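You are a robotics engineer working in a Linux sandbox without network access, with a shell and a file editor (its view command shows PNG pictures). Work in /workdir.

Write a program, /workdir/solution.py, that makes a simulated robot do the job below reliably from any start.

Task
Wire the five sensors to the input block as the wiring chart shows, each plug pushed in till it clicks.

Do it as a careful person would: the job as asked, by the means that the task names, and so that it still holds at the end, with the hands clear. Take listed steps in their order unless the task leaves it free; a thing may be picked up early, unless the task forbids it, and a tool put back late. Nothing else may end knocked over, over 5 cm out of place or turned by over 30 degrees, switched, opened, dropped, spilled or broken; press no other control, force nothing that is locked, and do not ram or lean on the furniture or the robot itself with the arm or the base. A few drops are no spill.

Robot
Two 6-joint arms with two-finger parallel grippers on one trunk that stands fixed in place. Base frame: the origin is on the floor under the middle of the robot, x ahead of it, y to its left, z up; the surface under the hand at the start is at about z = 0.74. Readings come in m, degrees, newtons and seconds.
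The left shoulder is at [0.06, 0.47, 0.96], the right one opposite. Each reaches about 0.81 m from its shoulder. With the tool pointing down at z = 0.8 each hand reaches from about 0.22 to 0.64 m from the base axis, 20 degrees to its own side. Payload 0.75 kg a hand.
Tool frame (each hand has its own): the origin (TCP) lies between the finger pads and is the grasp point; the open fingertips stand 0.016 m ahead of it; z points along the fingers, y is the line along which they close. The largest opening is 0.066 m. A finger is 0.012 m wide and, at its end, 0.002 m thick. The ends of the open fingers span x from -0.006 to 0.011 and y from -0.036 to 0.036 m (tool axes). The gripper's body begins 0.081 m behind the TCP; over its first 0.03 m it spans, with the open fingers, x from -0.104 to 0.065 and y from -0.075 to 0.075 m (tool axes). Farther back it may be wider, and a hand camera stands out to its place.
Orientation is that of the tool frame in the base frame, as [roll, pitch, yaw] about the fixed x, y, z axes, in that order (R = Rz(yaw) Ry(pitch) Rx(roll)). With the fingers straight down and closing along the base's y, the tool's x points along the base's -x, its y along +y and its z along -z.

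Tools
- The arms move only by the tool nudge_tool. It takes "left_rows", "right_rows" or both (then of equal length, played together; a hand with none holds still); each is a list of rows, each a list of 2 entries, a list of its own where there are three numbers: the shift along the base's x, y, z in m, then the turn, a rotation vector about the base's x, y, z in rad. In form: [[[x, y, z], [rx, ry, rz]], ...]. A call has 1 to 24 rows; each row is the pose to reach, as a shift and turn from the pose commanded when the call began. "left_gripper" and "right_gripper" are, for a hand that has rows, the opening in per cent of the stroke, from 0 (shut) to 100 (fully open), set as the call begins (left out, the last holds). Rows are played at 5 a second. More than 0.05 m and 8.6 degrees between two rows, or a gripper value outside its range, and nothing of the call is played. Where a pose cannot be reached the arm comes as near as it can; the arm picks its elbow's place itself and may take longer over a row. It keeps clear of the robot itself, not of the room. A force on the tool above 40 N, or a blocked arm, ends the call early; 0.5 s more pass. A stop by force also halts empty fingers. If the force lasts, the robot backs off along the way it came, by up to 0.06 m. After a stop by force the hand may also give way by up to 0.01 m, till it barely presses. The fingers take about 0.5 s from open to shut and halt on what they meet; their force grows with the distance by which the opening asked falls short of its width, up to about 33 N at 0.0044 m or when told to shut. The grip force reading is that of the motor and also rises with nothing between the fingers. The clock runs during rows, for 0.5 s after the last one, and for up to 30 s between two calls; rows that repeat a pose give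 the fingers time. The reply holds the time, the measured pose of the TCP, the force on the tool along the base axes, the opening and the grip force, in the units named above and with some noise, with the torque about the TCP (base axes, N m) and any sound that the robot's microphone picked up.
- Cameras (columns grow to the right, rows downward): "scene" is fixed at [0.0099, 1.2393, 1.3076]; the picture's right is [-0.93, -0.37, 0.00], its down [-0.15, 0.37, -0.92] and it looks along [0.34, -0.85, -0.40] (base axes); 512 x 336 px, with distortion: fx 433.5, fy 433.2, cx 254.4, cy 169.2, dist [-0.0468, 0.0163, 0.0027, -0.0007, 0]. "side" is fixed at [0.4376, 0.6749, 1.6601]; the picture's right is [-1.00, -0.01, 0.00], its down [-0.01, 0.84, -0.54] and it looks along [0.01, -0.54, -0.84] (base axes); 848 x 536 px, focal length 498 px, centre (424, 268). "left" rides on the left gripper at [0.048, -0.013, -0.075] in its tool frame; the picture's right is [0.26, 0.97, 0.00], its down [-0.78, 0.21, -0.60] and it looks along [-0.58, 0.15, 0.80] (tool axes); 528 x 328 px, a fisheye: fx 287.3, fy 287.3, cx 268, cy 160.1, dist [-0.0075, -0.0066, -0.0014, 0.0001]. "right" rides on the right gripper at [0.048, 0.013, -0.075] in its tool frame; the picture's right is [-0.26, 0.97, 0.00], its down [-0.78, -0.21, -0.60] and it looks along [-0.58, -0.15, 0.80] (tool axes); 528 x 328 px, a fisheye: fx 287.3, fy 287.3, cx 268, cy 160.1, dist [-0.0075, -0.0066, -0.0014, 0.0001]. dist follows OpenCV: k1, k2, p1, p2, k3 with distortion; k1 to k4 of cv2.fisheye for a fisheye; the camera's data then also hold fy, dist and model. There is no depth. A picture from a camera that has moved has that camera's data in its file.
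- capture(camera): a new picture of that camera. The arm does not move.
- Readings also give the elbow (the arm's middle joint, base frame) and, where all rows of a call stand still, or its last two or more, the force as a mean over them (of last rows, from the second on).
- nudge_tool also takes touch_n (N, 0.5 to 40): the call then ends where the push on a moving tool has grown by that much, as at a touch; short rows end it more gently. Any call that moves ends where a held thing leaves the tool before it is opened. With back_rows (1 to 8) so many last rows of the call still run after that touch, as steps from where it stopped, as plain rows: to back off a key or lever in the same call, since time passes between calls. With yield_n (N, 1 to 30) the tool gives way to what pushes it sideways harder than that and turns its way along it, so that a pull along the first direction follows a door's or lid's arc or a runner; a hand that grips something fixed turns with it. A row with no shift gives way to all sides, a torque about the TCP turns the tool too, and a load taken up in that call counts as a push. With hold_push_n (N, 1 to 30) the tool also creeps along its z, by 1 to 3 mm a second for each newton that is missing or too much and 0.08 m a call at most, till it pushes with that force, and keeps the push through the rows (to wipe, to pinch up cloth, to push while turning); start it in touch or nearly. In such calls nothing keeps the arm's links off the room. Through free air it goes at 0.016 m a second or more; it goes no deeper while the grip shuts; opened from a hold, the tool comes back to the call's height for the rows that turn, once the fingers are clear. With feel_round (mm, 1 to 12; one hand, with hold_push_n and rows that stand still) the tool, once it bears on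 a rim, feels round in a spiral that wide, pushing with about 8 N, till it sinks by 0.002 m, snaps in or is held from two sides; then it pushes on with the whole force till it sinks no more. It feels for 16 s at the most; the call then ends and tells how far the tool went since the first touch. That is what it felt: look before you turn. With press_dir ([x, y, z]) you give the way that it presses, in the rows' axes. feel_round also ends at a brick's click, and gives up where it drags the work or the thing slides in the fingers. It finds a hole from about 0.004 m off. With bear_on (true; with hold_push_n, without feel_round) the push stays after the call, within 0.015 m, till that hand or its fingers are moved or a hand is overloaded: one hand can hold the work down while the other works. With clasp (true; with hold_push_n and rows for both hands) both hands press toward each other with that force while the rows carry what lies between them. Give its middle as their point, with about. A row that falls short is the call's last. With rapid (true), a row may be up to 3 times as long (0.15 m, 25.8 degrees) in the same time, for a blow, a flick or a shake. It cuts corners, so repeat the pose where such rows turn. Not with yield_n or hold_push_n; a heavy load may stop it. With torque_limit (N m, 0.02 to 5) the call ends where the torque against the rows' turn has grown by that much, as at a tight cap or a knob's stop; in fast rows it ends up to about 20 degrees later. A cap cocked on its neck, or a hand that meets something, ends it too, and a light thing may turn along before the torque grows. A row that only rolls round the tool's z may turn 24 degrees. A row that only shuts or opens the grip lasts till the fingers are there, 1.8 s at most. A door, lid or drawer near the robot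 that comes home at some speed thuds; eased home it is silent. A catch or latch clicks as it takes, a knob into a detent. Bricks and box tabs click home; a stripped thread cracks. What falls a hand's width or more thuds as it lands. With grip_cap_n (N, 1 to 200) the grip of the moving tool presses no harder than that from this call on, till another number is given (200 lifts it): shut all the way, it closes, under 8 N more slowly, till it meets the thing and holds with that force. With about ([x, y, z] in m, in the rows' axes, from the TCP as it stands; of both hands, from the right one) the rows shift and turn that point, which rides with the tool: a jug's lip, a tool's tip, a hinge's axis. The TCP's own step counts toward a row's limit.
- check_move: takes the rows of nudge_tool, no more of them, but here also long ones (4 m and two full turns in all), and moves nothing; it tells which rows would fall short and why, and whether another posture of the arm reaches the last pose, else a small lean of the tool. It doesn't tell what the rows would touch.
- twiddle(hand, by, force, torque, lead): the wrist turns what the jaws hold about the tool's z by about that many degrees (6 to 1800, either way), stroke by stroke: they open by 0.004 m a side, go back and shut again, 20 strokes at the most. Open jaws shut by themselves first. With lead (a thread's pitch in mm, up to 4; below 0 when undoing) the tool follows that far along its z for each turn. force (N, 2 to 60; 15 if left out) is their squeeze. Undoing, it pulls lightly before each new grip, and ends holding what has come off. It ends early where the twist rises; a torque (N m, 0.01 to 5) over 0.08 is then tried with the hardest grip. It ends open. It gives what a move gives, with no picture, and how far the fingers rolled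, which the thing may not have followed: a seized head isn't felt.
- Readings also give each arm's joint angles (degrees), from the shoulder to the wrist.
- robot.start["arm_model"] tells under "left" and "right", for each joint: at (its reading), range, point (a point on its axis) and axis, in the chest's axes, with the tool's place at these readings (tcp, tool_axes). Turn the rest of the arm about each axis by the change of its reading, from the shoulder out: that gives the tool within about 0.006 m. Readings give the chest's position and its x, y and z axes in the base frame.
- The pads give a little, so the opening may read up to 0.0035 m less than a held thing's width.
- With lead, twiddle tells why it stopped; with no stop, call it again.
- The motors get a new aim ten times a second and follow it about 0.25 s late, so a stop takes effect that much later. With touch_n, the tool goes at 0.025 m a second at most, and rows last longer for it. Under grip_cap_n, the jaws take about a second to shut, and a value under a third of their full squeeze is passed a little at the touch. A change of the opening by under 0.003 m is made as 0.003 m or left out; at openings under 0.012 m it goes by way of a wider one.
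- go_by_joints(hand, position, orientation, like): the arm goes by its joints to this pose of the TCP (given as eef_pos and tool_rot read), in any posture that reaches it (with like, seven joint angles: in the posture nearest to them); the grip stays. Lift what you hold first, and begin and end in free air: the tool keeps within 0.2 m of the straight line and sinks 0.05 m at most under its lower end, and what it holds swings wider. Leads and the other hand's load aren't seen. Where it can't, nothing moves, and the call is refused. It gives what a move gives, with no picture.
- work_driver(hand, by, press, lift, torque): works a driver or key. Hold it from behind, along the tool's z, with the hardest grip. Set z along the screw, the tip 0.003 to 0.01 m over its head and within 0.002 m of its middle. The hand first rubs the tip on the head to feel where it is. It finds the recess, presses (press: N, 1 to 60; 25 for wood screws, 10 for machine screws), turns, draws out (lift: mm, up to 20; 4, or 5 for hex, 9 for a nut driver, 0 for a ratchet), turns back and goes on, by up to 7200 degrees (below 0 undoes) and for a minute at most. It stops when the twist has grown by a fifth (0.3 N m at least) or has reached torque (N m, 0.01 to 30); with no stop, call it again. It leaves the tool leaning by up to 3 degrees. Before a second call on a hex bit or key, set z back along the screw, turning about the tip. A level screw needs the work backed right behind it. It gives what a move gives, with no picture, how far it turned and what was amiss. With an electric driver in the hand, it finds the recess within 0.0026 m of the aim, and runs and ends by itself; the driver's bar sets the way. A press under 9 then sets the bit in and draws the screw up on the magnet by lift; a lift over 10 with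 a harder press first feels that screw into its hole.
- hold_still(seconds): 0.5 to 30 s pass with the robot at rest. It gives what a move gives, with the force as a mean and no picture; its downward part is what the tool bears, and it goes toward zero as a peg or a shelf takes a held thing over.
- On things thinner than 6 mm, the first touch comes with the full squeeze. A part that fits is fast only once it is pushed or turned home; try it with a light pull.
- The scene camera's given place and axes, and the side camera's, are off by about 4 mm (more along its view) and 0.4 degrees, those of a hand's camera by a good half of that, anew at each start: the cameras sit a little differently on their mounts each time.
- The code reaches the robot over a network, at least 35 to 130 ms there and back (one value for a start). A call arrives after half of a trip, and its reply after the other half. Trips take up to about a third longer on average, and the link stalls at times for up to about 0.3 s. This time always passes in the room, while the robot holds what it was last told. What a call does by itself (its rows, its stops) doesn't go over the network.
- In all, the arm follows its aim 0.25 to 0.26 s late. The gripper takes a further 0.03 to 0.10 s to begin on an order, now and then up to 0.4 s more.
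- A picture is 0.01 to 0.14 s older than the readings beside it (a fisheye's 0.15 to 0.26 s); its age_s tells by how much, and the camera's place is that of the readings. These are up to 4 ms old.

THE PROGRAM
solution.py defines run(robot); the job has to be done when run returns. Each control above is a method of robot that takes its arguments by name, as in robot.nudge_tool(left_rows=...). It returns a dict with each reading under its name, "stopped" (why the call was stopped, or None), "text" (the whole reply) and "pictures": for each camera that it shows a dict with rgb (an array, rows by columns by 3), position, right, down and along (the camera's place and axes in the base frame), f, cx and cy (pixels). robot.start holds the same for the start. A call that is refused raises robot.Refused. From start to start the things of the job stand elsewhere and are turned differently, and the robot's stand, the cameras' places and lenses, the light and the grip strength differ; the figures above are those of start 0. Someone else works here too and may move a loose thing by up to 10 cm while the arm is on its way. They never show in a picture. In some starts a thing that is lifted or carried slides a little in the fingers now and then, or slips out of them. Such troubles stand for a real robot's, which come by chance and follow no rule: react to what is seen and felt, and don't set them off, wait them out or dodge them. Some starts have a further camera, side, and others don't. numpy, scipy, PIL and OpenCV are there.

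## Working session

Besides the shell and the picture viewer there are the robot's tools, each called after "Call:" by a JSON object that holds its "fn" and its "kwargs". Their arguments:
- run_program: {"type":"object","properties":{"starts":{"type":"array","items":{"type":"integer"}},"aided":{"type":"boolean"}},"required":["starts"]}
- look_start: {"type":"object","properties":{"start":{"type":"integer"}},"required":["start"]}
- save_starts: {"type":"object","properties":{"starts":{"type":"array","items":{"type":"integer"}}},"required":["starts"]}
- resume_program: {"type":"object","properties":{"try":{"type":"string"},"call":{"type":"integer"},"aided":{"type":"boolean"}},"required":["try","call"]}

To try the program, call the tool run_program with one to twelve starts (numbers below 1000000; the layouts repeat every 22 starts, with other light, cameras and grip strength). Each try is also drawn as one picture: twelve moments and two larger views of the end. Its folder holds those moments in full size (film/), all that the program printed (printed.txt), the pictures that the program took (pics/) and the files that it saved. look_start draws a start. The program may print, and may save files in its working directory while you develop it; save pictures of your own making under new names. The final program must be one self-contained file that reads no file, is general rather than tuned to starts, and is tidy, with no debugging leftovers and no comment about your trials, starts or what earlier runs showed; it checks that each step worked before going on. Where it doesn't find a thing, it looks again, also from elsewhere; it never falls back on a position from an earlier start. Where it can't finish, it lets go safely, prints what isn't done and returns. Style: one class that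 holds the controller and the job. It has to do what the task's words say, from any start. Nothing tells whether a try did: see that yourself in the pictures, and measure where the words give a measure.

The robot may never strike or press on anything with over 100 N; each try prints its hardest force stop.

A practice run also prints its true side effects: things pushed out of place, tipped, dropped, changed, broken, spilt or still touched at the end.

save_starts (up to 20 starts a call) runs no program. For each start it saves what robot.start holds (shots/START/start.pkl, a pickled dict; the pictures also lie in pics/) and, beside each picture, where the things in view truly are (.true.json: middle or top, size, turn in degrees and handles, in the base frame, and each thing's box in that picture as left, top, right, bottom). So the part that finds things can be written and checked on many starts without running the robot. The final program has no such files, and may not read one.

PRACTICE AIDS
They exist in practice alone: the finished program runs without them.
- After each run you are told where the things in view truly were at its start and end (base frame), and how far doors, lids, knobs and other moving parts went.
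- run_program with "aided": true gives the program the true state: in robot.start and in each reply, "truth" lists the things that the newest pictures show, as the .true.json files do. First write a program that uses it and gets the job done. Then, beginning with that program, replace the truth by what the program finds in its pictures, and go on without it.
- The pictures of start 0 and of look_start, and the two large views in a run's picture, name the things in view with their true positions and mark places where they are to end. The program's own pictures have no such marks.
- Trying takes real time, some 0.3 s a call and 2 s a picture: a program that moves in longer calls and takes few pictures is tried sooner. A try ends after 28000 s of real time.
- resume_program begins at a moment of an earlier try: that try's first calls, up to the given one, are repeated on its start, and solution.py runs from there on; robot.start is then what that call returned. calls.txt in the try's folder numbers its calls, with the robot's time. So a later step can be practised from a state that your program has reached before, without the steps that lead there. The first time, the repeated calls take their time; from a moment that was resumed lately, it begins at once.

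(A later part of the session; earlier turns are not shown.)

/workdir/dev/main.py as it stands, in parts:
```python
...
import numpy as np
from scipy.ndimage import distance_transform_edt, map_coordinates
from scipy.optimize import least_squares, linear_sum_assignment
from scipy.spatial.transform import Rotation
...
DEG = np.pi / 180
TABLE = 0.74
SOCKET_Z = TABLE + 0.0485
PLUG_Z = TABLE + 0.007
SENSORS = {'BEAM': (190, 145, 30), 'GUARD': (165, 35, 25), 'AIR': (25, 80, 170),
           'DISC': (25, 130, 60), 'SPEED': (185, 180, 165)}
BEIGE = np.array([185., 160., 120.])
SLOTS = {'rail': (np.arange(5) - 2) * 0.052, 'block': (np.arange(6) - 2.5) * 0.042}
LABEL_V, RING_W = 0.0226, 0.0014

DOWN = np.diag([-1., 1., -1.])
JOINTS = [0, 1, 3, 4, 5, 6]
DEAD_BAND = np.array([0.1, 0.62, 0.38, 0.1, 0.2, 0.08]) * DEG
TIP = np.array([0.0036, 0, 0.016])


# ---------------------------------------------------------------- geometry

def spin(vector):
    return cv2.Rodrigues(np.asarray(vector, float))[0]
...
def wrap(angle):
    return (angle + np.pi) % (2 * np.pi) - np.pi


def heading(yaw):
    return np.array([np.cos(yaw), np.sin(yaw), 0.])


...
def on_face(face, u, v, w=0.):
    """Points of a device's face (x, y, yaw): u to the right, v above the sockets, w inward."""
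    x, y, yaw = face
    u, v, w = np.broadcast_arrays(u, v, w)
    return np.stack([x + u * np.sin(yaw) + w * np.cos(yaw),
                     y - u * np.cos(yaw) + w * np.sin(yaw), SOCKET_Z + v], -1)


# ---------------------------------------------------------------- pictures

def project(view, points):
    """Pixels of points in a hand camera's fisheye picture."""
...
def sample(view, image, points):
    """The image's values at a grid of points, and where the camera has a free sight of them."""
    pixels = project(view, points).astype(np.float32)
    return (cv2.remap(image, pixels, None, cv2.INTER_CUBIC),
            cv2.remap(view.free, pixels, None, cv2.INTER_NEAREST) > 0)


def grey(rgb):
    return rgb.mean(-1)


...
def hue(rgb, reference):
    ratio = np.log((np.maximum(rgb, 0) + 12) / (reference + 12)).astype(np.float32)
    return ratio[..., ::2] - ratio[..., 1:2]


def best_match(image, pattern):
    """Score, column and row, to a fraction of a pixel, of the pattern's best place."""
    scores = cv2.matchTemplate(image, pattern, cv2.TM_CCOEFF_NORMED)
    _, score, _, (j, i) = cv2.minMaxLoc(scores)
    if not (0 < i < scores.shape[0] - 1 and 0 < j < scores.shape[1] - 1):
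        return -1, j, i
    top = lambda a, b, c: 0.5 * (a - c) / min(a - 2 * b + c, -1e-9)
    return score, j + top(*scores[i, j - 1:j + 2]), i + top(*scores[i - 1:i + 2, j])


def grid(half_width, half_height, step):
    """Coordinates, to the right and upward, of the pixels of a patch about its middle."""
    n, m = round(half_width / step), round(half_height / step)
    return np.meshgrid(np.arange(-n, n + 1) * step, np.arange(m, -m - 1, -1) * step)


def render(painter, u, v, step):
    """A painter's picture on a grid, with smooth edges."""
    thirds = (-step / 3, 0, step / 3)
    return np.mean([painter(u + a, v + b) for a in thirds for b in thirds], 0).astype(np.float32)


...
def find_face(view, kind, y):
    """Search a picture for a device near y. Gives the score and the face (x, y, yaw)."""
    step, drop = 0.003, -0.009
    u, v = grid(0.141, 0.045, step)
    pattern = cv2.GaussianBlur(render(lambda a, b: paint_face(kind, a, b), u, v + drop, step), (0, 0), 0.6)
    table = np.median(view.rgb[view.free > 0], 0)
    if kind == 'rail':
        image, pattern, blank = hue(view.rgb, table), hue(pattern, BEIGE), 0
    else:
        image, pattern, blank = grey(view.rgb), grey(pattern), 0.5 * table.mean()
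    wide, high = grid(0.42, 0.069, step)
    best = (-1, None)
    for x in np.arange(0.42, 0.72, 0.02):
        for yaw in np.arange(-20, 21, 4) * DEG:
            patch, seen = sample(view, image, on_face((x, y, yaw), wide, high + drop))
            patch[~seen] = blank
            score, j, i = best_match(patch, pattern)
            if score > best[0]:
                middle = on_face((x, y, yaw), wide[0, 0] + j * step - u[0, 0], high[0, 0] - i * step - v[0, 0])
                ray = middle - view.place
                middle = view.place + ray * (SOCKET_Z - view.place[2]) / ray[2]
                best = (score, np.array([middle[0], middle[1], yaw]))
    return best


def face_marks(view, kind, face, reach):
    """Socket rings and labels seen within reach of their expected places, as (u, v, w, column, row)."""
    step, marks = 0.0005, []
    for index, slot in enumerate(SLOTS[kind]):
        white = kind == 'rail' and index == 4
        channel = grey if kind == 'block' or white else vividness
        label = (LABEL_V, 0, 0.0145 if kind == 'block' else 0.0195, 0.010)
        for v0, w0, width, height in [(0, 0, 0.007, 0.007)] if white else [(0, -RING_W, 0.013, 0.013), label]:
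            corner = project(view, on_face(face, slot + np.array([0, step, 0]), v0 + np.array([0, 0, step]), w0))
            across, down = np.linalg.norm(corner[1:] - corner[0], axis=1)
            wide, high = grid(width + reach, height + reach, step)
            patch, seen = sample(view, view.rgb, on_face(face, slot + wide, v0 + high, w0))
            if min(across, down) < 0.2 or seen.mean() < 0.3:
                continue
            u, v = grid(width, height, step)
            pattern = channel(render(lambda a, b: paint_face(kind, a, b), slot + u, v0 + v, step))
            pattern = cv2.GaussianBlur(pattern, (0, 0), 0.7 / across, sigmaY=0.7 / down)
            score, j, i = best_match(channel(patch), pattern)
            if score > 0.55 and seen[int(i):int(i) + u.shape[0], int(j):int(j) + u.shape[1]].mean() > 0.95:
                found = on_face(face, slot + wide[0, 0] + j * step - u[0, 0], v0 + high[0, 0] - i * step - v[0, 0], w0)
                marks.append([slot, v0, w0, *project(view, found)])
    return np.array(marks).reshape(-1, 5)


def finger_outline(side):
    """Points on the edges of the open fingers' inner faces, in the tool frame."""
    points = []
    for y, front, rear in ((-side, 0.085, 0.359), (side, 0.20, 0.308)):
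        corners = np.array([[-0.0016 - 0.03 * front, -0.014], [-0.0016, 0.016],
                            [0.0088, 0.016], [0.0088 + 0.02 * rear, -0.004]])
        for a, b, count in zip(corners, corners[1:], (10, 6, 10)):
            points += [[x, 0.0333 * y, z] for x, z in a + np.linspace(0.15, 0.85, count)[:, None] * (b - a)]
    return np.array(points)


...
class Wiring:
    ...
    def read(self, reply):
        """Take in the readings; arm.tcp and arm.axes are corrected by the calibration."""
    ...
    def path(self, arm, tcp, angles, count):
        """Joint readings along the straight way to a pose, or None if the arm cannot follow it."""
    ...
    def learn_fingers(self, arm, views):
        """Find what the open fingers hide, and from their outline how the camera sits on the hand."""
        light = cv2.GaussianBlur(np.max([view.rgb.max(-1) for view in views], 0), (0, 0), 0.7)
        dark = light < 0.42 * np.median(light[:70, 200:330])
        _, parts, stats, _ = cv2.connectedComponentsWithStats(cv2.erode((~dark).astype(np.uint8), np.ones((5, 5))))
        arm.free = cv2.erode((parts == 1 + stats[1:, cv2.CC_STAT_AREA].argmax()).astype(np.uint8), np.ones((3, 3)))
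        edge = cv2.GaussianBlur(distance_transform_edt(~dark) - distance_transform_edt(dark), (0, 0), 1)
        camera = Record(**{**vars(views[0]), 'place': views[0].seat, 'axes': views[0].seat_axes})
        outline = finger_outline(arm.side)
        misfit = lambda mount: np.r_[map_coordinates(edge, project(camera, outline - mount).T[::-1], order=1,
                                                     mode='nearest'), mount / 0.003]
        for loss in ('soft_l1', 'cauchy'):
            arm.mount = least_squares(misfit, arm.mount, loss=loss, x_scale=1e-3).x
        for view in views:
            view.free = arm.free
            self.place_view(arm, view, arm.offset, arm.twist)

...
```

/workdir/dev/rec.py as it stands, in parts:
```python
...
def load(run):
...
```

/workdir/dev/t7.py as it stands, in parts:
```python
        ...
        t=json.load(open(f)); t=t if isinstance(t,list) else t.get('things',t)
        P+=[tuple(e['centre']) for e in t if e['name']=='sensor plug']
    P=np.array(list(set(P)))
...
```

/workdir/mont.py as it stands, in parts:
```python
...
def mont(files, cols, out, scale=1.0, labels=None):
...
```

```bash
cd /workdir; python - <<'E'
s=open('dev/main.py').read()
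a=s.index("def best_match"); b=s.index("def grid(")
s=s[:a]+'''def mosaic(views, images, points):
    """The mean of several pictures at a grid of points, and where any of them has a free sight."""
    samples = [sample(view, image, points) for view, image in zip(views, images)]
    count = np.sum([seen for _, seen in samples], 0, dtype=np.float32)
    total = np.sum([np.atleast_3d(patch) * seen[..., None] for patch, seen in samples], 0)
    return total / np.maximum(count, 1)[..., None], count > 0


def best_match(image, seen, pattern):
    """Correlation, column and row (to a fraction of a pixel) of the pattern's best place in what is seen."""
    image, pattern, seen = np.atleast_3d(image), np.atleast_3d(pattern), seen.astype(np.float32)
    slide = lambda a, b: cv2.matchTemplate(np.ascontiguousarray(a), np.ascontiguousarray(b), cv2.TM_CCORR)
    box = np.ones(pattern.shape[:2], np.float32)
    count = np.maximum(slide(seen, box), 1)
    both = spread = own = 0
    for a, b in zip(np.moveaxis(image, -1, 0), np.moveaxis(pattern, -1, 0)):
        a, b = (a - a.mean()) * seen, b - b.mean()
        sum_a, sum_b = slide(a, box), slide(seen, b)
        both = both + slide(a, b) - sum_a * sum_b / count
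        spread = spread + slide(a * a, box) - sum_a ** 2 / count
        own = own + slide(seen, b * b) - sum_b ** 2 / count
    scores = both / np.sqrt(np.maximum(spread * own, 1e-6)) * np.clip(2 * count / box.size - 0.6, 0, 1)
    _, score, _, (j, i) = cv2.minMaxLoc(scores)
    if not (0 < i < scores.shape[0] - 1 and 0 < j < scores.shape[1] - 1):
        return -1, j, i
    top = lambda a, b, c: 0.5 * (a - c) / min(a - 2 * b + c, -1e-9)
    return score, j + top(*scores[i, j - 1:j + 2]), i + top(*scores[i - 1:i + 2, j])


'''+s[b:]
s=s.replace('''        image, pattern, blank = hue(view.rgb, table), hue(pattern, BEIGE), 0
    else:
        image, pattern, blank = grey(view.rgb), grey(pattern), 0.5 * table.mean()''','''        image, pattern = hue(view.rgb, table), hue(pattern, BEIGE)
    else:
        image, pattern = grey(view.rgb), grey(pattern)''')
s=s.replace('''            patch, seen = sample(view, image, on_face((x, y, yaw), wide, high + drop))
            patch[~seen] = blank
            score, j, i = best_match(patch, pattern)''','''            score, j, i = best_match(*sample(view, image, on_face((x, y, yaw), wide, high + drop)), pattern)''')
s=s.replace("score, j, i = best_match(channel(patch), pattern)","score, j, i = best_match(channel(patch), seen, pattern)")
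s=s.replace("for x in np.arange(0.42, 0.72, 0.02):\n        for yaw in np.arange(-20, 21, 4) * DEG:","for x in np.arange(0.40, 0.72, 0.025):\n        for yaw in np.arange(-16, 17, 4) * DEG:")
s=s.replace('''def finger_outline(''','''def paint_chart(u, v):
    image = np.full(u.shape + (3,), 200.)
    for row, colour in zip(CHART_ROWS, SENSORS.values()):
        image[(abs(v - row) < 0.0165) & (abs(u - CHART_SWATCH) < 0.0165)] = 110
        image[(abs(v - row) < 0.011) & (abs(u + 0.098) < 0.042)] = 130
        image[(abs(v - row) < 0.0165) & (abs(u - CHART_NUMBER) < 0.0235)] = 30
        image[(abs(v - row) < 0.012) & (abs(u - CHART_NUMBER) < 0.007)] = 120
    return image


def find_chart(views):
    """Search pictures for the chart. Gives the score and the middle of its foot as (x, y, yaw)."""
    step, rise = 0.005, CHART_ROWS.mean()
    u, v = grid(0.19, 0.11, step)
    pattern = cv2.GaussianBlur(grey(render(paint_chart, u, v + rise, step)), (0, 0), 0.6)
    images = [cv2.GaussianBlur(view.rgb.min(-1), (0, 0), 1) for view in views]
    wide, high = grid(0.52, 0.125, step)
    best = (-1, None)
    for x in np.arange(0.48, 0.88, 0.016):
        for yaw in np.arange(-36, 37, 6) * DEG:
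            foot = (x, views[0].place[1], yaw)
            score, j, i = best_match(*mosaic(views, images, on_chart(foot, wide, high + rise)), pattern)
            if score > best[0]:
                best = (score, np.r_[on_chart(foot, wide[0, 0] + j * step - u[0, 0], 0)[:2], yaw])

    def misfit(foot):
        patch, seen = mosaic(views, images, on_chart(foot, u, v + rise))
        return -np.corrcoef(patch[seen, 0], pattern[seen])[0, 1]

    if best[1] is None:
        return best
    fit = minimize(misfit, best[1], method='Nelder-Mead', options=dict(
        initial_simplex=best[1] + np.diag([0.01, 0.005, 0.05, 0])[:, :3], xatol=3e-4, fatol=1e-3))
    return -fit.fun, fit.x


def read_chart(views, foot, digits):
    """The input's index for each sensor's index, or None where a row is not legible."""
    step, hues, scores = 0.001, [], []
    for row in CHART_ROWS:
        u, v = grid(0.008, 0.008, step)
        colours = [mosaic(views, [view.rgb for view in views], on_chart(foot, u + shift, v + row + 0.004))
                   for shift in (CHART_SWATCH, 0.03)]
        if not all(seen.any() for _, seen in colours):
            return None
        hues.append(hue(*[np.median(patch[seen], 0) for patch, seen in colours]))
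        u, v = grid(0.02, 0.022, step)
        patches = [sample(view, grey(view.rgb), on_chart(foot, u + CHART_NUMBER, v + row)) for view in views]
        scores.append([max(best_match(*patch, -digit)[0] for patch in patches) for digit in digits])
    known = hue(np.array(list(SENSORS.values())), np.full(3, 180))
    _, rows = linear_sum_assignment(np.linalg.norm(known[:, None] - hues, axis=-1))
    scores = np.array(scores)[rows]
    second, first = np.sort(scores)[:, -2:].T
    inputs = scores.argmax(1)
    print(first.round(2), (first - second).round(2), rows)
    return inputs if len(set(inputs)) == 5 and first.min() > 0.6 and (first - second).min() > 0.03 else None


def block_digits(views, face):
    """The numbers over the block's inputs, at the size of those on the chart."""
    u, v = grid(0.011, 0.015, 0.001)
    digits = []
    for slot in SLOTS['block']:
        points = on_face(face, slot + u * DIGIT_RATIO, LABEL_V + v * DIGIT_RATIO)
        sights = [(*sample(view, grey(view.rgb), points), np.linalg.norm(view.place - points[0, 0])) for view in views]
        patch = min(sights, key=lambda sight: sight[2] + (not sight[1].all()))[0]
        digits.append(cv2.GaussianBlur(patch, (0, 0), 0.7))
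    return digits


def solid(face, box, spacing=0.02):
    """Points all over a box (half width, front, back, top above the table) that stands at a face."""
    half, front, back, top = box
    u = np.linspace(-half, half, int(2 * half / spacing) + 2)
    return on_face(face, *np.meshgrid(u, TABLE - SOCKET_Z + np.array([0, top]), [front, back])).reshape(-1, 3)


def table_tones(view, faces, centre, reach):
    """Lightness and paleness of a picture against the table around centre. Hides the devices in view.free."""
    view.free = view.free.copy()
    for kind, face in faces.items():
        for box in BOXES[kind]:
            cv2.fillConvexPoly(view.free, cv2.convexHull(project(view, solid(face, box)).round().astype(np.int32)), 0)
    u, v = grid(reach, reach, reach / 30)
    patch, seen = sample(view, view.rgb, np.dstack([centre[0] + u, centre[1] + v, 0 * u + PLUG_Z]))
    colours = patch[seen] if seen.any() else patch.reshape(-1, 3)
    warmth = colours[:, 0] - colours[:, 2]
    table = np.median(colours[warmth >= np.percentile(warmth, 50)], 0)
    light = np.minimum(grey(view.rgb) / table.mean(), 1.15)
    tint = hue(view.rgb, table)
    pale = np.clip((tint[..., 1] - tint[..., 0]) / 0.27, 0, 1) * np.clip((light - 0.25) / 0.3, 0, 1)
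    return np.dstack([light, pale]).astype(np.float32)


def paint_plug(u, v):
    """Lightness and paleness of a plug that points along u."""
    tones = np.zeros(u.shape + (2,))
    tones[..., 0] = 0.85
    for rear, front, radius, tone in PLUG_PARTS:
        tones[(u > rear) & (u <= front) & (abs(v) < radius)] = tone
    return tones


def plug_scores(view, tones, poses, step):
    """How well plugs lying at the poses (x, y, yaw) fit a picture."""
    u, v = grid(0.029, 0.0105, step)
    u = u - 0.003
    pattern = render(paint_plug, u, v, step).reshape(-1, 2)
    x, y, yaw = np.reshape(poses, (-1, 3)).T[..., None]
    u, v = u.ravel(), v.ravel()
    points = np.dstack([x + u * np.cos(yaw) - v * np.sin(yaw), y + u * np.sin(yaw) + v * np.cos(yaw),
                        np.full((len(x), len(u)), PLUG_Z)])
    patch, seen = sample(view, tones, points)
    weight = seen[..., None] * np.array([1, 0.5]) / np.maximum(seen.sum(1), 1)[:, None, None]
    a, b = [c - (c * weight).sum(1, keepdims=True) / np.array([1, 0.5]) for c in (patch, pattern[None])]
    total = lambda c: (c * weight).sum((1, 2))
    return total(a * b) / np.sqrt(total(a * a) * total(b * b) + 1e-6) * np.clip(2.5 * seen.mean(1) - 1.25, 0, 1)


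def find_plugs(view, tones, centre, reach):
    """Plugs lying within reach (along x and y) of centre, best first."""
    u, v = grid(*reach, 0.002)
    points = np.dstack([centre[0] + u, centre[1] + v, 0 * u + PLUG_Z])
    patch, seen = sample(view, tones, points)
    dark = ((patch[..., 0] < 0.55) & seen).astype(np.float32)
    core = cv2.blur(dark, (3, 3)) > 0.7
    lone = cv2.blur(dark + ~seen * np.float32(0.5), (25, 25)) < 0.55
    spots = points[core & lone & ((np.indices(u.shape).sum(0) % 2) == 0)][:, :2]
    yaws = np.arange(0, 360, 12) * DEG
    guesses = []
    for spot in spots[:3000]:
        poses = np.c_[spot + 0.004 * np.c_[np.cos(yaws), np.sin(yaws)], yaws]
        scores = plug_scores(view, tones, poses, 0.0035)
        guesses.append((scores.max(), poses[scores.argmax()]))
    plugs, tried = [], []
    for score, pose in sorted(guesses, key=lambda guess: -guess[0]):
        if score < 0.45 or any(np.linalg.norm(pose[:2] - other) < 0.008 for other in tried):
            continue
        tried.append(pose[:2])
        fit = minimize(lambda p: -plug_scores(view, tones, p, 0.001)[0], pose, method='Nelder-Mead', options=dict(
            initial_simplex=pose + np.diag([0.002, 0.002, 0.1, 0])[:, :3], xatol=3e-4, fatol=2e-3))
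        if -fit.fun > 0.55:
            plugs.append(Record(place=np.r_[fit.x[:2], PLUG_Z], yaw=wrap(fit.x[2]), score=-fit.fun))
    return distinct(plugs)


def distinct(plugs):
    """The best of each group of finds that claim the same plug body."""
    kept = []
    for plug in sorted(plugs, key=lambda plug: -plug.score):
        body = plug.place + np.outer([-0.012, -0.004, 0.004], heading(plug.yaw))
        if all(np.linalg.norm(body[:, None] - other, axis=-1).min() > 0.009 for _, other in kept):
            kept.append((plug, body))
    return [plug for plug, _ in kept]


def finger_outline(''')
s=s.replace('''

# ---------------------------------------------------------------- pictures''','''

def on_chart(foot, u, v):
    """Points of the chart, which leans back from its foot (x, y, yaw): u to the right, v up the sheet."""
    return on_face(foot, u, TABLE - SOCKET_Z + v * np.cos(CHART_LEAN), v * np.sin(CHART_LEAN))


# ---------------------------------------------------------------- pictures''')
s=s.replace('''LABEL_V, RING_W = 0.0226, 0.0014
''','''LABEL_V, RING_W = 0.0226, 0.0014
# Half width, front, back and top of the boxes that a device fills.
BOXES = {'rail': [(0.125, 0, 0.04, 0.085), (0.12, 0.005, 0.035, 0.105), (0.145, -0.002, 0.042, 0.02)],
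         'block': [(0.127, 0, 0.038, 0.085)]}
CHART_LEAN, CHART_SWATCH, CHART_NUMBER = 30 * DEG, -0.166, 0.128
CHART_ROWS = 0.2215 - 0.0408 * np.arange(5)
DIGIT_RATIO = 0.46
# Rear, front, radius and (lightness, paleness) of cable, boot, body, collar and pin.
PLUG_PARTS = [(-0.05, -0.025, 0.0025, (1.1, 1)), (-0.025, -0.015, 0.0037, (0.2, 0.1)), (-0.015, 0.0075, 0.0068, (0.2, 0.1)),
              (0.0075, 0.016, 0.0062, (0.8, 0.9)), (0.016, 0.0245, 0.0025, (0.7, 0.8))]
''')
s=s.replace("least_squares, linear_sum_assignment","least_squares, linear_sum_assignment, minimize")
open('dev/main.py','w').write(s)
E
cat > dev/t9.py <<'E'
import sys; sys.path.insert(0,'dev'); sys.path.insert(0,'.')
from main import *; import rec, main, time; from mont import mont
ims=[]
for st in '0 5 9 13 17 18 21 28'.split():
    d=rec.load('009_start'+st); V=d['views']; t=time.time()
    R=[v for v in V if v.arm=='right']
    print(st,[(round(f[0],2),f[1].round(2).tolist()) for f in [find_face(v,'block',-0.16) for v in R[:3]]],round(time.time()-t,1))
    t=time.time(); sc,foot=find_chart(V[-3:]); print('  ',round(sc,2),foot.round(3),round(time.time()-t,1))
    for ratio in (0.42,0.46,0.50,0.54):
        main.DIGIT_RATIO=ratio; dg=block_digits(R[3:-2],d['arms']['right'].faces['block'])
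        if ratio==0.46 or st in('0','28'): print('  ',ratio,read_chart(V[-3:],foot,dg))
        if ratio==0.46:
            u,v=grid(0.02,0.022,0.001)
            ims+=[np.dstack([np.clip(x,0,255).astype(np.uint8)]*3) for x in dg]+[np.clip(mosaic(V[-3:],[x.rgb for x in V[-3:]],on_chart(foot,u+CHART_NUMBER,v+r))[0],0,255).astype(np.uint8) for r in CHART_ROWS]
mont(ims,22,'v/a.png',1.5)
E
python dev/t9.py
```

```text
0 [(0.33, [0.41, -0.34, -0.07]), (0.74, [0.57, -0.11, 0.0]), (0.71, [0.56, -0.11, 0.0])] 0.7
   0.74 [ 0.724  0.146 -0.229] 2.1
[0.91 0.95 0.92 0.93 0.88] [0.24 0.36 0.35 0.26 0.25] [0 1 2 3 4]
   0.42 [1 3 0 5 2]
[0.95 0.97 0.93 0.97 0.95] [0.25 0.38 0.31 0.13 0.26] [0 1 2 3 4]
   0.46 [1 3 0 5 2]
[0.85 0.92 0.89 0.87 0.87] [0.24 0.28 0.22 0.01 0.2 ] [0 1 2 3 4]
   0.5 None
[0.65 0.8  0.83 0.73 0.67] [0.17 0.16 0.17 0.07 0.06] [0 1 2 3 4]
   0.54 [1 3 0 4 2]
5 [(0.47, [0.46, -0.22, -0.07]), (0.67, [0.46, -0.21, 0.0]), (0.32, [0.43, -0.19, -0.14])] 0.7
   0.71 [ 0.583 -0.031  0.19 ] 2.1
[0.9  0.92 0.94 0.93 0.9 ] [0.24 0.3  0.32 0.17 0.18] [0 1 2 3 4]
   0.46 [1 3 0 5 2]
9 [(0.55, [0.47, -0.25, 0.0]), (0.72, [0.47, -0.24, 0.0]), (0.3, [0.41, -0.27, 0.07])] 0.7
   0.77 [ 0.589 -0.176  0.258] 2.0
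[0.94 0.88 0.9  0.9  0.92] [0.16 0.43 0.29 0.13 0.27] [0 1 2 3 4]
   0.46 [1 3 0 5 2]
13 [(0.34, [0.56, -0.33, -0.28]), (0.79, [0.55, -0.04, 0.0]), (0.54, [0.54, -0.06, 0.0])] 0.7
   0.71 [ 0.655  0.083 -0.017] 2.1
[0.96 0.96 0.95 0.97 0.97] [0.27 0.49 0.3  0.19 0.27] [0 1 2 3 4]
   0.46 [1 3 0 5 2]
17 [(0.32, [0.37, -0.34, -0.14]), (0.73, [0.45, -0.13, -0.07]), (0.44, [0.46, -0.13, -0.07])] 0.7
   0.78 [ 0.642  0.073 -0.325] 2.1
[0.96 0.97 0.96 0.96 0.94] [0.29 0.42 0.34 0.12 0.21] [0 1 2 3 4]
   0.46 [1 3 0 5 2]
18 [(0.73, [0.56, -0.25, -0.07]), (0.72, [0.56, -0.25, 0.0]), (0.37, [0.59, -0.22, -0.07])] 0.7
   0.73 [ 0.724 -0.068 -0.086] 2.3
[0.9  0.92 0.9  0.93 0.93] [0.22 0.34 0.22 0.11 0.23] [0 1 2 3 4]
   0.46 [1 3 0 5 2]
21 [(0.34, [0.4, -0.31, 0.07]), (0.75, [0.64, -0.05, 0.07]), (0.68, [0.63, -0.05, 0.07])] 0.7
   0.73 [0.821 0.119 0.162] 2.1
[0.7  0.96 0.94 0.94 0.96] [0.06 0.31 0.22 0.16 0.26] [0 1 2 3 4]
   0.46 None
28 [(0.41, [0.53, -0.16, 0.0]), (0.76, [0.54, -0.15, 0.0]), (0.73, [0.53, -0.16, 0.0])] 0.7
   0.68 [ 0.575  0.102 -0.013] 2.1
[0.95 0.96 0.97 0.92 0.87] [0.25 0.38 0.4  0.25 0.18] [0 1 2 3 4]
   0.42 [1 3 0 5 2]
[0.94 0.96 0.96 0.95 0.9 ] [0.25 0.36 0.33 0.12 0.16] [0 1 2 3 4]
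   0.46 [1 3 0 5 2]
[0.82 0.91 0.88 0.85 0.79] [0.24 0.23 0.25 0.04 0.13] [0 1 2 3 4]
   0.5 [1 3 0 5 2]
[0.64 0.78 0.78 0.68 0.61] [0.11 0.09 0.19 0.02 0.08] [0 1 2 3 4]
   0.54 None
```

View /workdir/v/a.png

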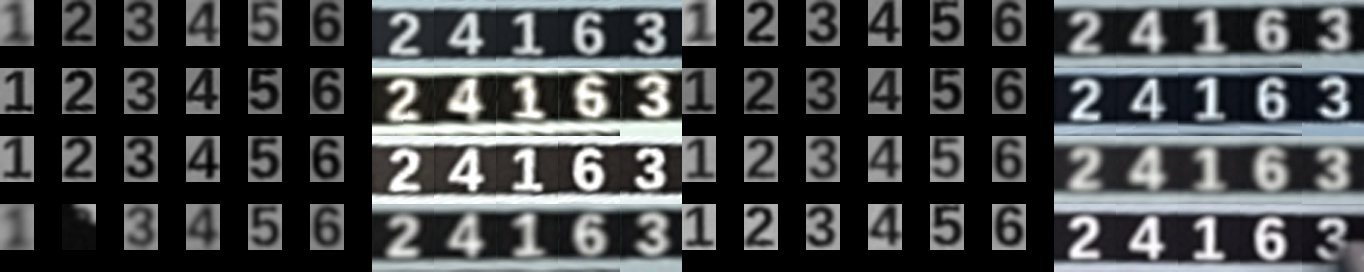

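```bash
cd /workdir; sed -i 's/^DIGIT_RATIO = 0.46/DIGIT_RATIO = 0.44/; s/key=lambda sight: sight\[2\] + (not sight\[1\].all()))/key=lambda sight: sight[2] - 10 * sight[1].mean())/' dev/main.py
cat > dev/t10.py <<'E'
import sys; sys.path.insert(0,'dev'); sys.path.insert(0,'.')
from main import *; import rec, main, time; from mont import mont
ims=[]
for st in '0 5 9 13 17 18 21 28'.split():
    d=rec.load('009_start'+st); V=d['views'][-7:-3]
    T=np.array(list({tuple(t['centre']) for v in d['views'] for t in v.truth if t['name']=='sensor plug'}))
    faces={**d['arms']['left'].faces,**d['arms']['right'].faces}; mid=(faces['rail'][1]+faces['block'][1])/2
    for k,v in enumerate(V):
        t=time.time(); a=d['arms'][v.arm]; c=(faces['rail'][0]-0.12,mid+a.side*0.32)
        tones=table_tones(v,faces,c,0.12); P=find_plugs(v,tones,c,(0.2,0.24))
        print(st,v.arm,round(time.time()-t,1),' '.join(f"{p.score:.2f}:{(p.place-T[np.linalg.norm(T-p.place,axis=1).argmin()])[:2].dot(1e3).round().astype(int).tolist()}".replace(' ','') for p in P))
        if st in sys.argv[1:]:
            u,w=grid(0.17,0.2,0.001); pts=np.dstack([c[0]+w*0.85,c[1]-u*1.2,0*u+PLUG_Z]); tt,seen=sample(v,tones,pts)
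            im=np.clip(np.dstack([tt[...,1]*255,tt[...,0]*200,tt[...,0]*200])*(0.4+0.6*seen[...,None]),0,255).astype(np.uint8)
            for p in P:
                f=lambda q:(int(170-(q[1]-c[1])/1.2e-3),int(200-(q[0]-c[0])/0.85e-3))
                cv2.line(im,f(p.place),f(p.place+0.035*heading(p.yaw)),(0,0,255),1)
            ims.append(im)
if ims: mont(ims,4,'v/a.png',1.1)
E
python dev/t10.py 0 17
```

```text
0 left 0.8 0.76:[9,4] 0.73:[9,5] 0.73:[11,6] 0.62:[-6,-1]
0 right 0.9 0.81:[2,0] 0.80:[2,0] 0.80:[3,0] 0.63:[2,1]
0 left 0.7 0.77:[11,6] 0.74:[9,3] 0.57:[11,-11]
0 right 0.8 0.88:[3,-1] 0.79:[3,0] 0.78:[3,1] 0.74:[3,0] 0.72:[2,1]
5 left 0.7 0.75:[9,-1] 0.73:[8,-2] 0.73:[8,-3] 0.63:[8,-4]
5 right 0.7 0.81:[3,0] 0.74:[3,0] 0.70:[4,1]
5 left 1.1 0.75:[9,-2] 0.73:[9,-2] 0.72:[9,-4] 0.67:[8,-3]
5 right 1.5 0.81:[4,1] 0.77:[3,1] 0.74:[4,1] 0.70:[3,2] 0.69:[4,2]
9 left 0.6 0.71:[0,0]
9 right 0.7 0.77:[-6,1] 0.76:[-7,2] 0.76:[-6,2] 0.71:[-7,2]
9 left 0.4 0.75:[0,0] 0.71:[0,-3]
9 right 1.2 0.79:[-6,2] 0.78:[-6,2] 0.76:[-6,2] 0.75:[-6,3] 0.74:[-6,2]
13 left 0.7 0.77:[0,0] 0.75:[0,-1] 0.74:[2,-2] 0.73:[0,0] 0.71:[1,0]
13 right 0.9 0.80:[-10,8] 0.79:[-10,6] 0.74:[-13,8] 0.70:[-14,8]
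13 left 0.8 0.79:[0,0] 0.77:[0,-1] 0.75:[1,0]
13 right 0.9 0.82:[-9,9] 0.81:[-9,7] 0.77:[-12,9] 0.73:[-13,9]
17 left 0.4 0.72:[-4,-3] 0.71:[-6,-3]
17 right 1.1 0.76:[-11,-3] 0.74:[-11,-2] 0.72:[-11,-3] 0.72:[-11,-2]
17 left 0.6 0.72:[-5,-4] 0.71:[-4,-3] 0.69:[-6,-4]
17 right 0.8 0.79:[-11,-3] 0.75:[-10,-3] 0.73:[-11,-2] 0.72:[-10,-3]
18 left 0.7 0.73:[-6,-7] 0.73:[-6,-7] 0.72:[-4,-6]
18 right 0.5 0.79:[-3,-2] 0.76:[-3,0]
18 left 0.6 0.73:[-5,-8] 0.73:[-4,-8] 0.72:[-5,-7] 0.56:[-6,-8]
18 right 0.8 0.80:[-3,-1] 0.76:[-2,0] 0.76:[-2,0] 0.66:[-2,1]
21 left 0.6 0.75:[2,-4] 0.75:[2,-4] 0.73:[2,-5] 0.62:[2,-5]
21 right 0.5 0.77:[1,7] 0.75:[0,8] 0.73:[0,7]
21 left 0.5 0.77:[3,-5] 0.71:[3,-5] 0.70:[3,-6]
21 right 0.9 0.79:[-1,8] 0.76:[1,7] 0.76:[0,8] 0.73:[0,7] 0.66:[-2,9]
28 left 0.7 0.74:[-4,7] 0.73:[-1,7] 0.72:[-4,9] 0.70:[-2,5] 0.58:[-7,7]
28 right 0.5 0.75:[-6,6] 0.74:[-7,8]
28 left 0.8 0.74:[-3,7] 0.73:[-3,9] 0.71:[-1,7] 0.70:[-1,8]
28 right 0.8 0.77:[-5,8] 0.75:[-6,6] 0.73:[-8,10] 0.57:[-10,8] 0.57:[-7,24]
```

View /workdir/v/a.png

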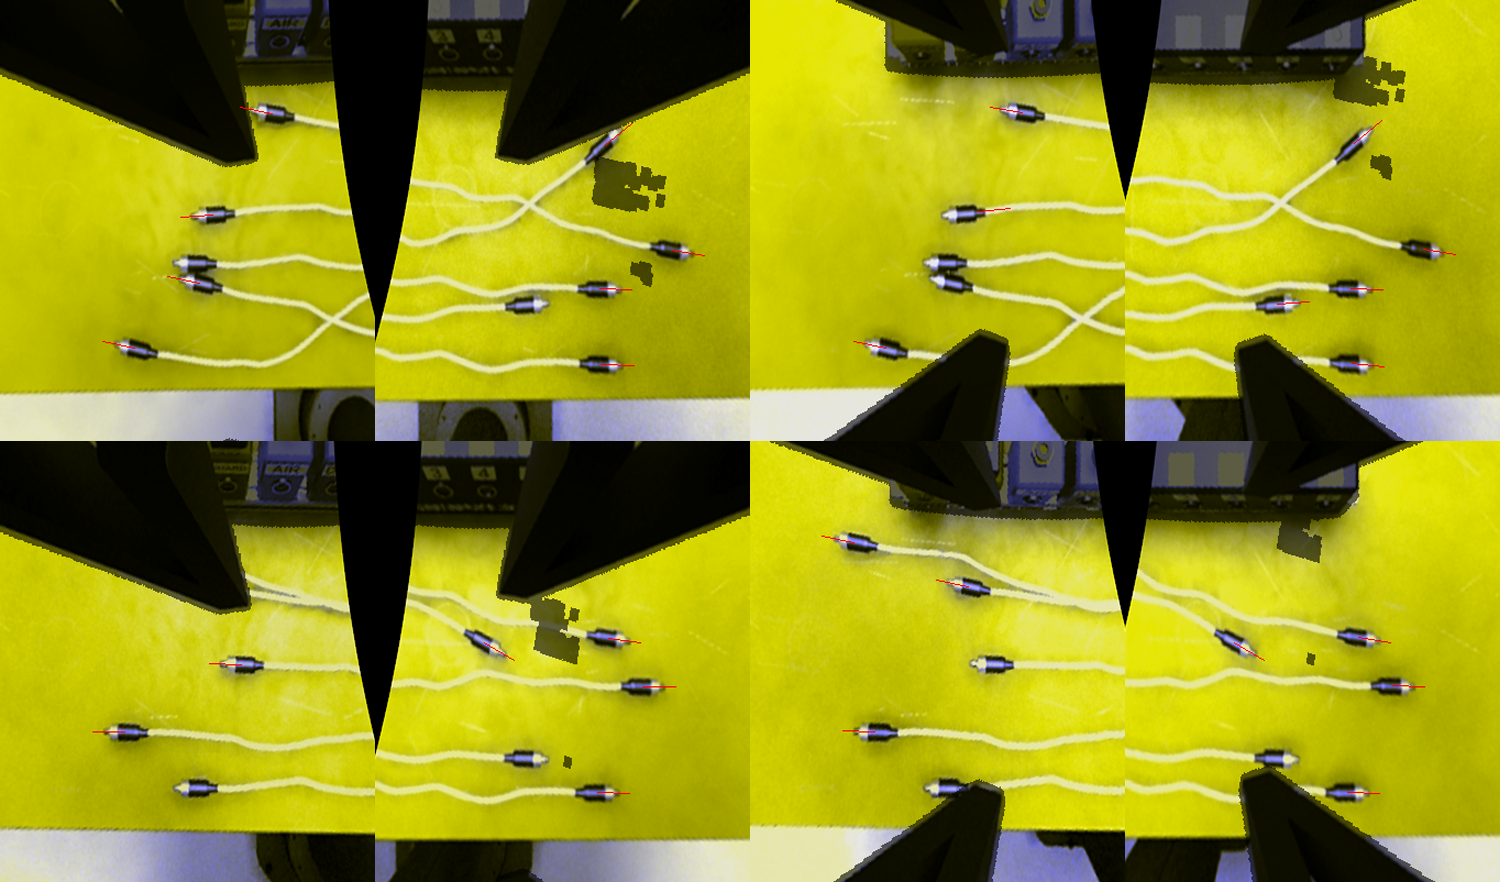

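```bash
cd /workdir; python - <<'E'
s=open('dev/main.py').read()
a=s.index("def table_tones"); b=s.index("def distinct(")
s=s[:a]+'''def top_view(view, faces, centre, reach):
    """The table within reach (along x and y) of centre as a map with 1 mm cells.

    Its tones are lightness and warmth, both 1 on the bare top; clutter marks what lies on it.
    """
    free = view.free.copy()
    for kind, face in faces.items():
        for box in BOXES[kind]:
            cv2.fillConvexPoly(free, cv2.convexHull(project(view, solid(face, box)).round().astype(np.int32)), 0)
    u, v = grid(*reach, CELL)
    points = np.dstack([centre[0] + u, centre[1] - v, 0 * u + PLUG_Z])
    rgb, seen = sample(Record(**{**vars(view), 'free': free}), view.rgb, points)
    colours = rgb[seen] if seen.any() else rgb.reshape(-1, 3)
    warm = colours[:, 0] - colours[:, 2]
    table = np.median(colours[warm >= np.percentile(warm, 45)], 0) + 1
    rgb = rgb / table
    light = np.minimum(grey(rgb), 1.15)
    pale = np.clip((rgb[..., 2] - rgb[..., 0]) / (0.27 * np.maximum(light, 0.3)), 0, 1)
    matt = cv2.morphologyEx(light, cv2.MORPH_OPEN, np.ones((5, 5), np.uint8))
    bare = (1 - pale) * np.clip((light - 0.3) / 0.25, 0, 1)
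    return Record(tones=np.dstack([matt, bare]).astype(np.float32), seen=seen, origin=points[0, 0, :2],
                  camera=view.place, centre=np.array(centre[:2]))


def read_map(chart, image, poses, u, v):
    """A top view's values at u ahead and v to the left of each pose (x, y, yaw)."""
    x, y, yaw = np.reshape(poses, (-1, 3)).T[..., None]
    u, v = u.ravel(), v.ravel()
    cells = (np.dstack([x + u * np.cos(yaw) - v * np.sin(yaw), y + u * np.sin(yaw) + v * np.cos(yaw)])
             - chart.origin) / CELL
    return cv2.remap(image.astype(np.float32), cells.astype(np.float32), None, cv2.INTER_LINEAR)


def paint_plug(u, v):
    """Tones of a plug that points along u."""
    tones = np.ones(u.shape + (2,)) * (0.85, 1)
    for rear, front, radius, light in PLUG_PARTS:
        tones[(u > rear) & (u <= front) & (abs(v) < radius)] = (light, 0)
    return tones


def plug_matcher(chart, step):
    """A function that tells how well plugs lying at poses (x, y, yaw) fit a top view."""
    u, v = grid(0.033, 0.0105, step)
    u, share = u - 0.003, np.array([1, 0.5])
    pattern = render(paint_plug, u, v, max(step, 0.002)).reshape(1, -1, 2)
    image = np.dstack([chart.tones, chart.seen]).astype(np.float32)

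    def match(poses):
        patch = read_map(chart, image, poses, u, v)
        seen = patch[..., 2:] > 0.99
        weight = seen / np.maximum(seen.sum(1, keepdims=True), 1)
        a, b = [c - (c * weight).sum(1, keepdims=True) for c in (patch[..., :2], pattern)]
        total = lambda c: (c * weight * share).sum((1, 2))
        return total(a * b) / np.sqrt(total(a * a) * total(b * b) + 1e-6) * np.clip(2.5 * seen.mean((1, 2)) - 1.1, 0, 1)

    return match


def find_plugs(chart):
    """Plugs lying in a top view, best first."""
    dark = ((chart.tones[..., 0] < 0.55) & chart.seen).astype(np.float32)
    spots = (cv2.blur(dark, (5, 5)) > 0.8) & (cv2.blur(dark + ~chart.seen * np.float32(0.5), (51, 51)) < 0.55)
    spots = chart.origin + np.argwhere(spots[::3, ::3])[:, ::-1] * 3 * CELL
    rough, fine, yaws = plug_matcher(chart, 0.003), plug_matcher(chart, 0.001), np.arange(0, 360, 10) * DEG
    guesses = []
    for spot in spots[:2000]:
        poses = np.c_[spot + 0.004 * np.c_[np.cos(yaws), np.sin(yaws)], yaws]
        scores = rough(poses)
        guesses.append((scores.max(), poses[scores.argmax()]))
    plugs, tried = [], []
    for score, pose in sorted(guesses, key=lambda guess: -guess[0]):
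        if score < 0.45 or any(np.linalg.norm((pose - other)[:2]) < 0.008 and abs(wrap(pose - other)[2]) < 0.5
                               for other in tried):
            continue
        tried.append(pose)
        fit = minimize(lambda p: -fine(p)[0], pose, method='Nelder-Mead', options=dict(
            initial_simplex=pose + np.diag([0.002, 0.002, 0.1, 0])[:, :3], xatol=1e-4, fatol=1e-3))
        if -fit.fun > 0.55:
            plugs.append(Record(place=np.r_[fit.x[:2], PLUG_Z], yaw=wrap(fit.x[2]), score=-fit.fun, chart=chart))
    return distinct(plugs)


'''+s[b:]
a=s.index("# Rear, front, radius"); b=s.index("\nDOWN =")
s=s[:a]+'''# Rear, front, radius and lightness of a plug's cable, boot, body, collar and pin.
PLUG_PARTS = [(-0.05, -0.025, 0.0025, 0.9), (-0.025, -0.015, 0.0037, 0.25), (-0.015, 0.0075, 0.0068, 0.2),
              (0.0075, 0.016, 0.0062, 0.7), (0.016, 0.0245, 0.0025, 0.7)]
CELL = 0.001
'''+s[b:]
s=s.replace("import distance_transform_edt,","import binary_fill_holes, distance_transform_edt,")
s=s.replace("arm.free = cv2.erode((parts == 1 + stats[1:, cv2.CC_STAT_AREA].argmax()).astype(np.uint8), np.ones((3, 3)))","between = binary_fill_holes(parts == 1 + stats[1:, cv2.CC_STAT_AREA].argmax())\n        arm.free = cv2.erode(between.astype(np.uint8), np.ones((3, 3)))")
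open('dev/main.py','w').write(s)
s=open('dev/t10.py').read()
s=s.replace("tones=table_tones(v,faces,c,0.12); P=find_plugs(v,tones,c,(0.2,0.24))","from scipy.ndimage import binary_fill_holes as bf; v.free=bf(v.free).astype(np.uint8); ch=top_view(v,faces,c,(0.2,0.24)); P=find_plugs(ch); AV+=[read_map(ch,ch.tones,[*p.place[:2],p.yaw],*grid(0.04,0.014,0.001)).reshape(29,81,2) for p in P if p.score>0.7]")
s=s.replace("ims=[]","ims=[];AV=[]").replace("tt,seen=sample(v,tones,pts)","tt=read_map(ch,ch.tones,[*c,0],w*.85,-u*1.2).reshape(u.shape+(2,)); seen=u*0+1")
s+="\nnp.set_printoptions(linewidth=250); A=np.mean(AV,0)\nfor c in (0,1): print((A[14:27:2,2::3,c]*10).round().astype(int))\n"
open('dev/t10.py','w').write(s)
E
python dev/t10.py 21 28
```

```text
0 left 0.9 0.93:[9,4] 0.90:[11,6] 0.88:[9,5] 0.78:[10,5] 0.74:[-5,-1]
0 right 0.9 0.93:[3,0] 0.93:[2,1] 0.92:[2,1] 0.91:[2,2] 0.86:[2,1]
0 left 0.9 0.92:[10,5] 0.91:[9,3] 0.90:[11,6] 0.76:[10,5] 0.74:[-5,-1]
0 right 0.9 0.94:[3,1] 0.93:[3,1] 0.93:[2,0] 0.90:[4,0] 0.89:[2,1]
5 left 0.6 0.92:[9,-2] 0.88:[8,-3] 0.88:[8,-2] 0.73:[9,-3]
5 right 1.0 0.94:[3,1] 0.93:[3,1] 0.83:[4,1] 0.56:[-2,-7]
5 left 0.9 0.92:[9,-3] 0.91:[9,-3] 0.90:[9,-2] 0.81:[9,-4] 0.72:[9,-3]
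5 right 1.1 0.94:[3,2] 0.93:[3,2] 0.91:[4,1] 0.88:[3,2] 0.83:[4,1]
9 left 0.8 0.91:[-1,-1] 0.89:[-1,0] 0.86:[-1,-1] 0.72:[-1,3]
9 right 0.7 0.93:[-6,2] 0.93:[-6,2] 0.92:[-7,2] 0.89:[-7,2]
9 left 0.7 0.93:[0,0] 0.90:[0,-2] 0.88:[0,-2] 0.87:[0,-2] 0.61:[0,-1]
9 right 1.4 0.94:[-6,3] 0.94:[-6,3] 0.93:[-6,3] 0.92:[-6,3] 0.90:[-7,3]
13 left 0.9 0.91:[0,-1] 0.90:[2,-2] 0.89:[0,0] 0.88:[0,-1] 0.84:[1,0]
13 right 0.8 0.92:[-10,7] 0.91:[-10,8] 0.89:[-13,8] 0.79:[-14,8]
13 left 1.0 0.93:[0,-1] 0.93:[0,-1] 0.90:[2,-2] 0.89:[1,0] 0.83:[1,0]
13 right 0.9 0.93:[-9,10] 0.93:[-12,9] 0.92:[-10,8] 0.91:[-11,11] 0.83:[-13,9]
17 left 0.5 0.92:[-6,-2] 0.92:[-5,-3] 0.88:[-7,-3]
17 right 1.2 0.93:[-11,-2] 0.91:[-11,-2] 0.91:[-11,-3] 0.89:[-11,-2] 0.86:[-11,-2]
17 left 1.0 0.92:[-4,-3] 0.91:[-5,-5] 0.90:[-6,-3] 0.90:[-6,-4] 0.75:[-5,1] 0.56:[43,29] 0.55:[-45,-116]
17 right 0.7 0.93:[-11,-2] 0.92:[-10,-3] 0.92:[-11,-2] 0.91:[-11,-2] 0.90:[-11,-3]
18 left 0.4 0.89:[-4,-5] 0.88:[-6,-6] 0.87:[-6,-7]
18 right 0.6 0.91:[-3,0] 0.89:[-3,0] 0.89:[-4,-1]
18 left 0.5 0.90:[-5,-7] 0.88:[-5,-6] 0.88:[-4,-7] 0.62:[-5,-10]
18 right 0.9 0.92:[-3,0] 0.90:[-2,0] 0.90:[-3,0] 0.88:[-2,1] 0.79:[-2,2]
21 left 0.6 0.91:[2,-4] 0.90:[2,-4] 0.88:[2,-4] 0.74:[2,-5] 0.61:[2,-24]Traceback (most recent call last):
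  File "/workdir/dev/t10.py", line 13, in <module>
    u,w=grid(0.17,0.2,0.001); pts=np.dstack([c[0]+w*0.85,c[1]-u*1.2,0*u+PLUG_Z]); tt=read_map(ch,ch.tones,[*c,0],w*.85,-u*1.2).reshape(u.shape+(2,)); seen=u*0+1
                                                                                     ~~~~~~~~^^^^^^^^^^^^^^^^^^^^^^^^^^^^^^^^^
  File "/workdir/dev/main.py", line 351, in read_map
    return cv2.remap(image.astype(np.float32), cells.astype(np.float32), None, cv2.INTER_LINEAR)
           ~~~~~~~~~^^^^^^^^^^^^^^^^^^^^^^^^^^^^^^^^^^^^^^^^^^^^^^^^^^^^^^^^^^^^^^^^^^^^^^^^^^^^
cv2.error: OpenCV(4.12.0) /io/opencv/modules/imgproc/src/imgwarp.cpp:1713: error: (-215:Assertion failed) dst.cols < SHRT_MAX && dst.rows < SHRT_MAX && src.cols < SHRT_MAX && src.rows < SHRT_MAX in function 'remap'
```

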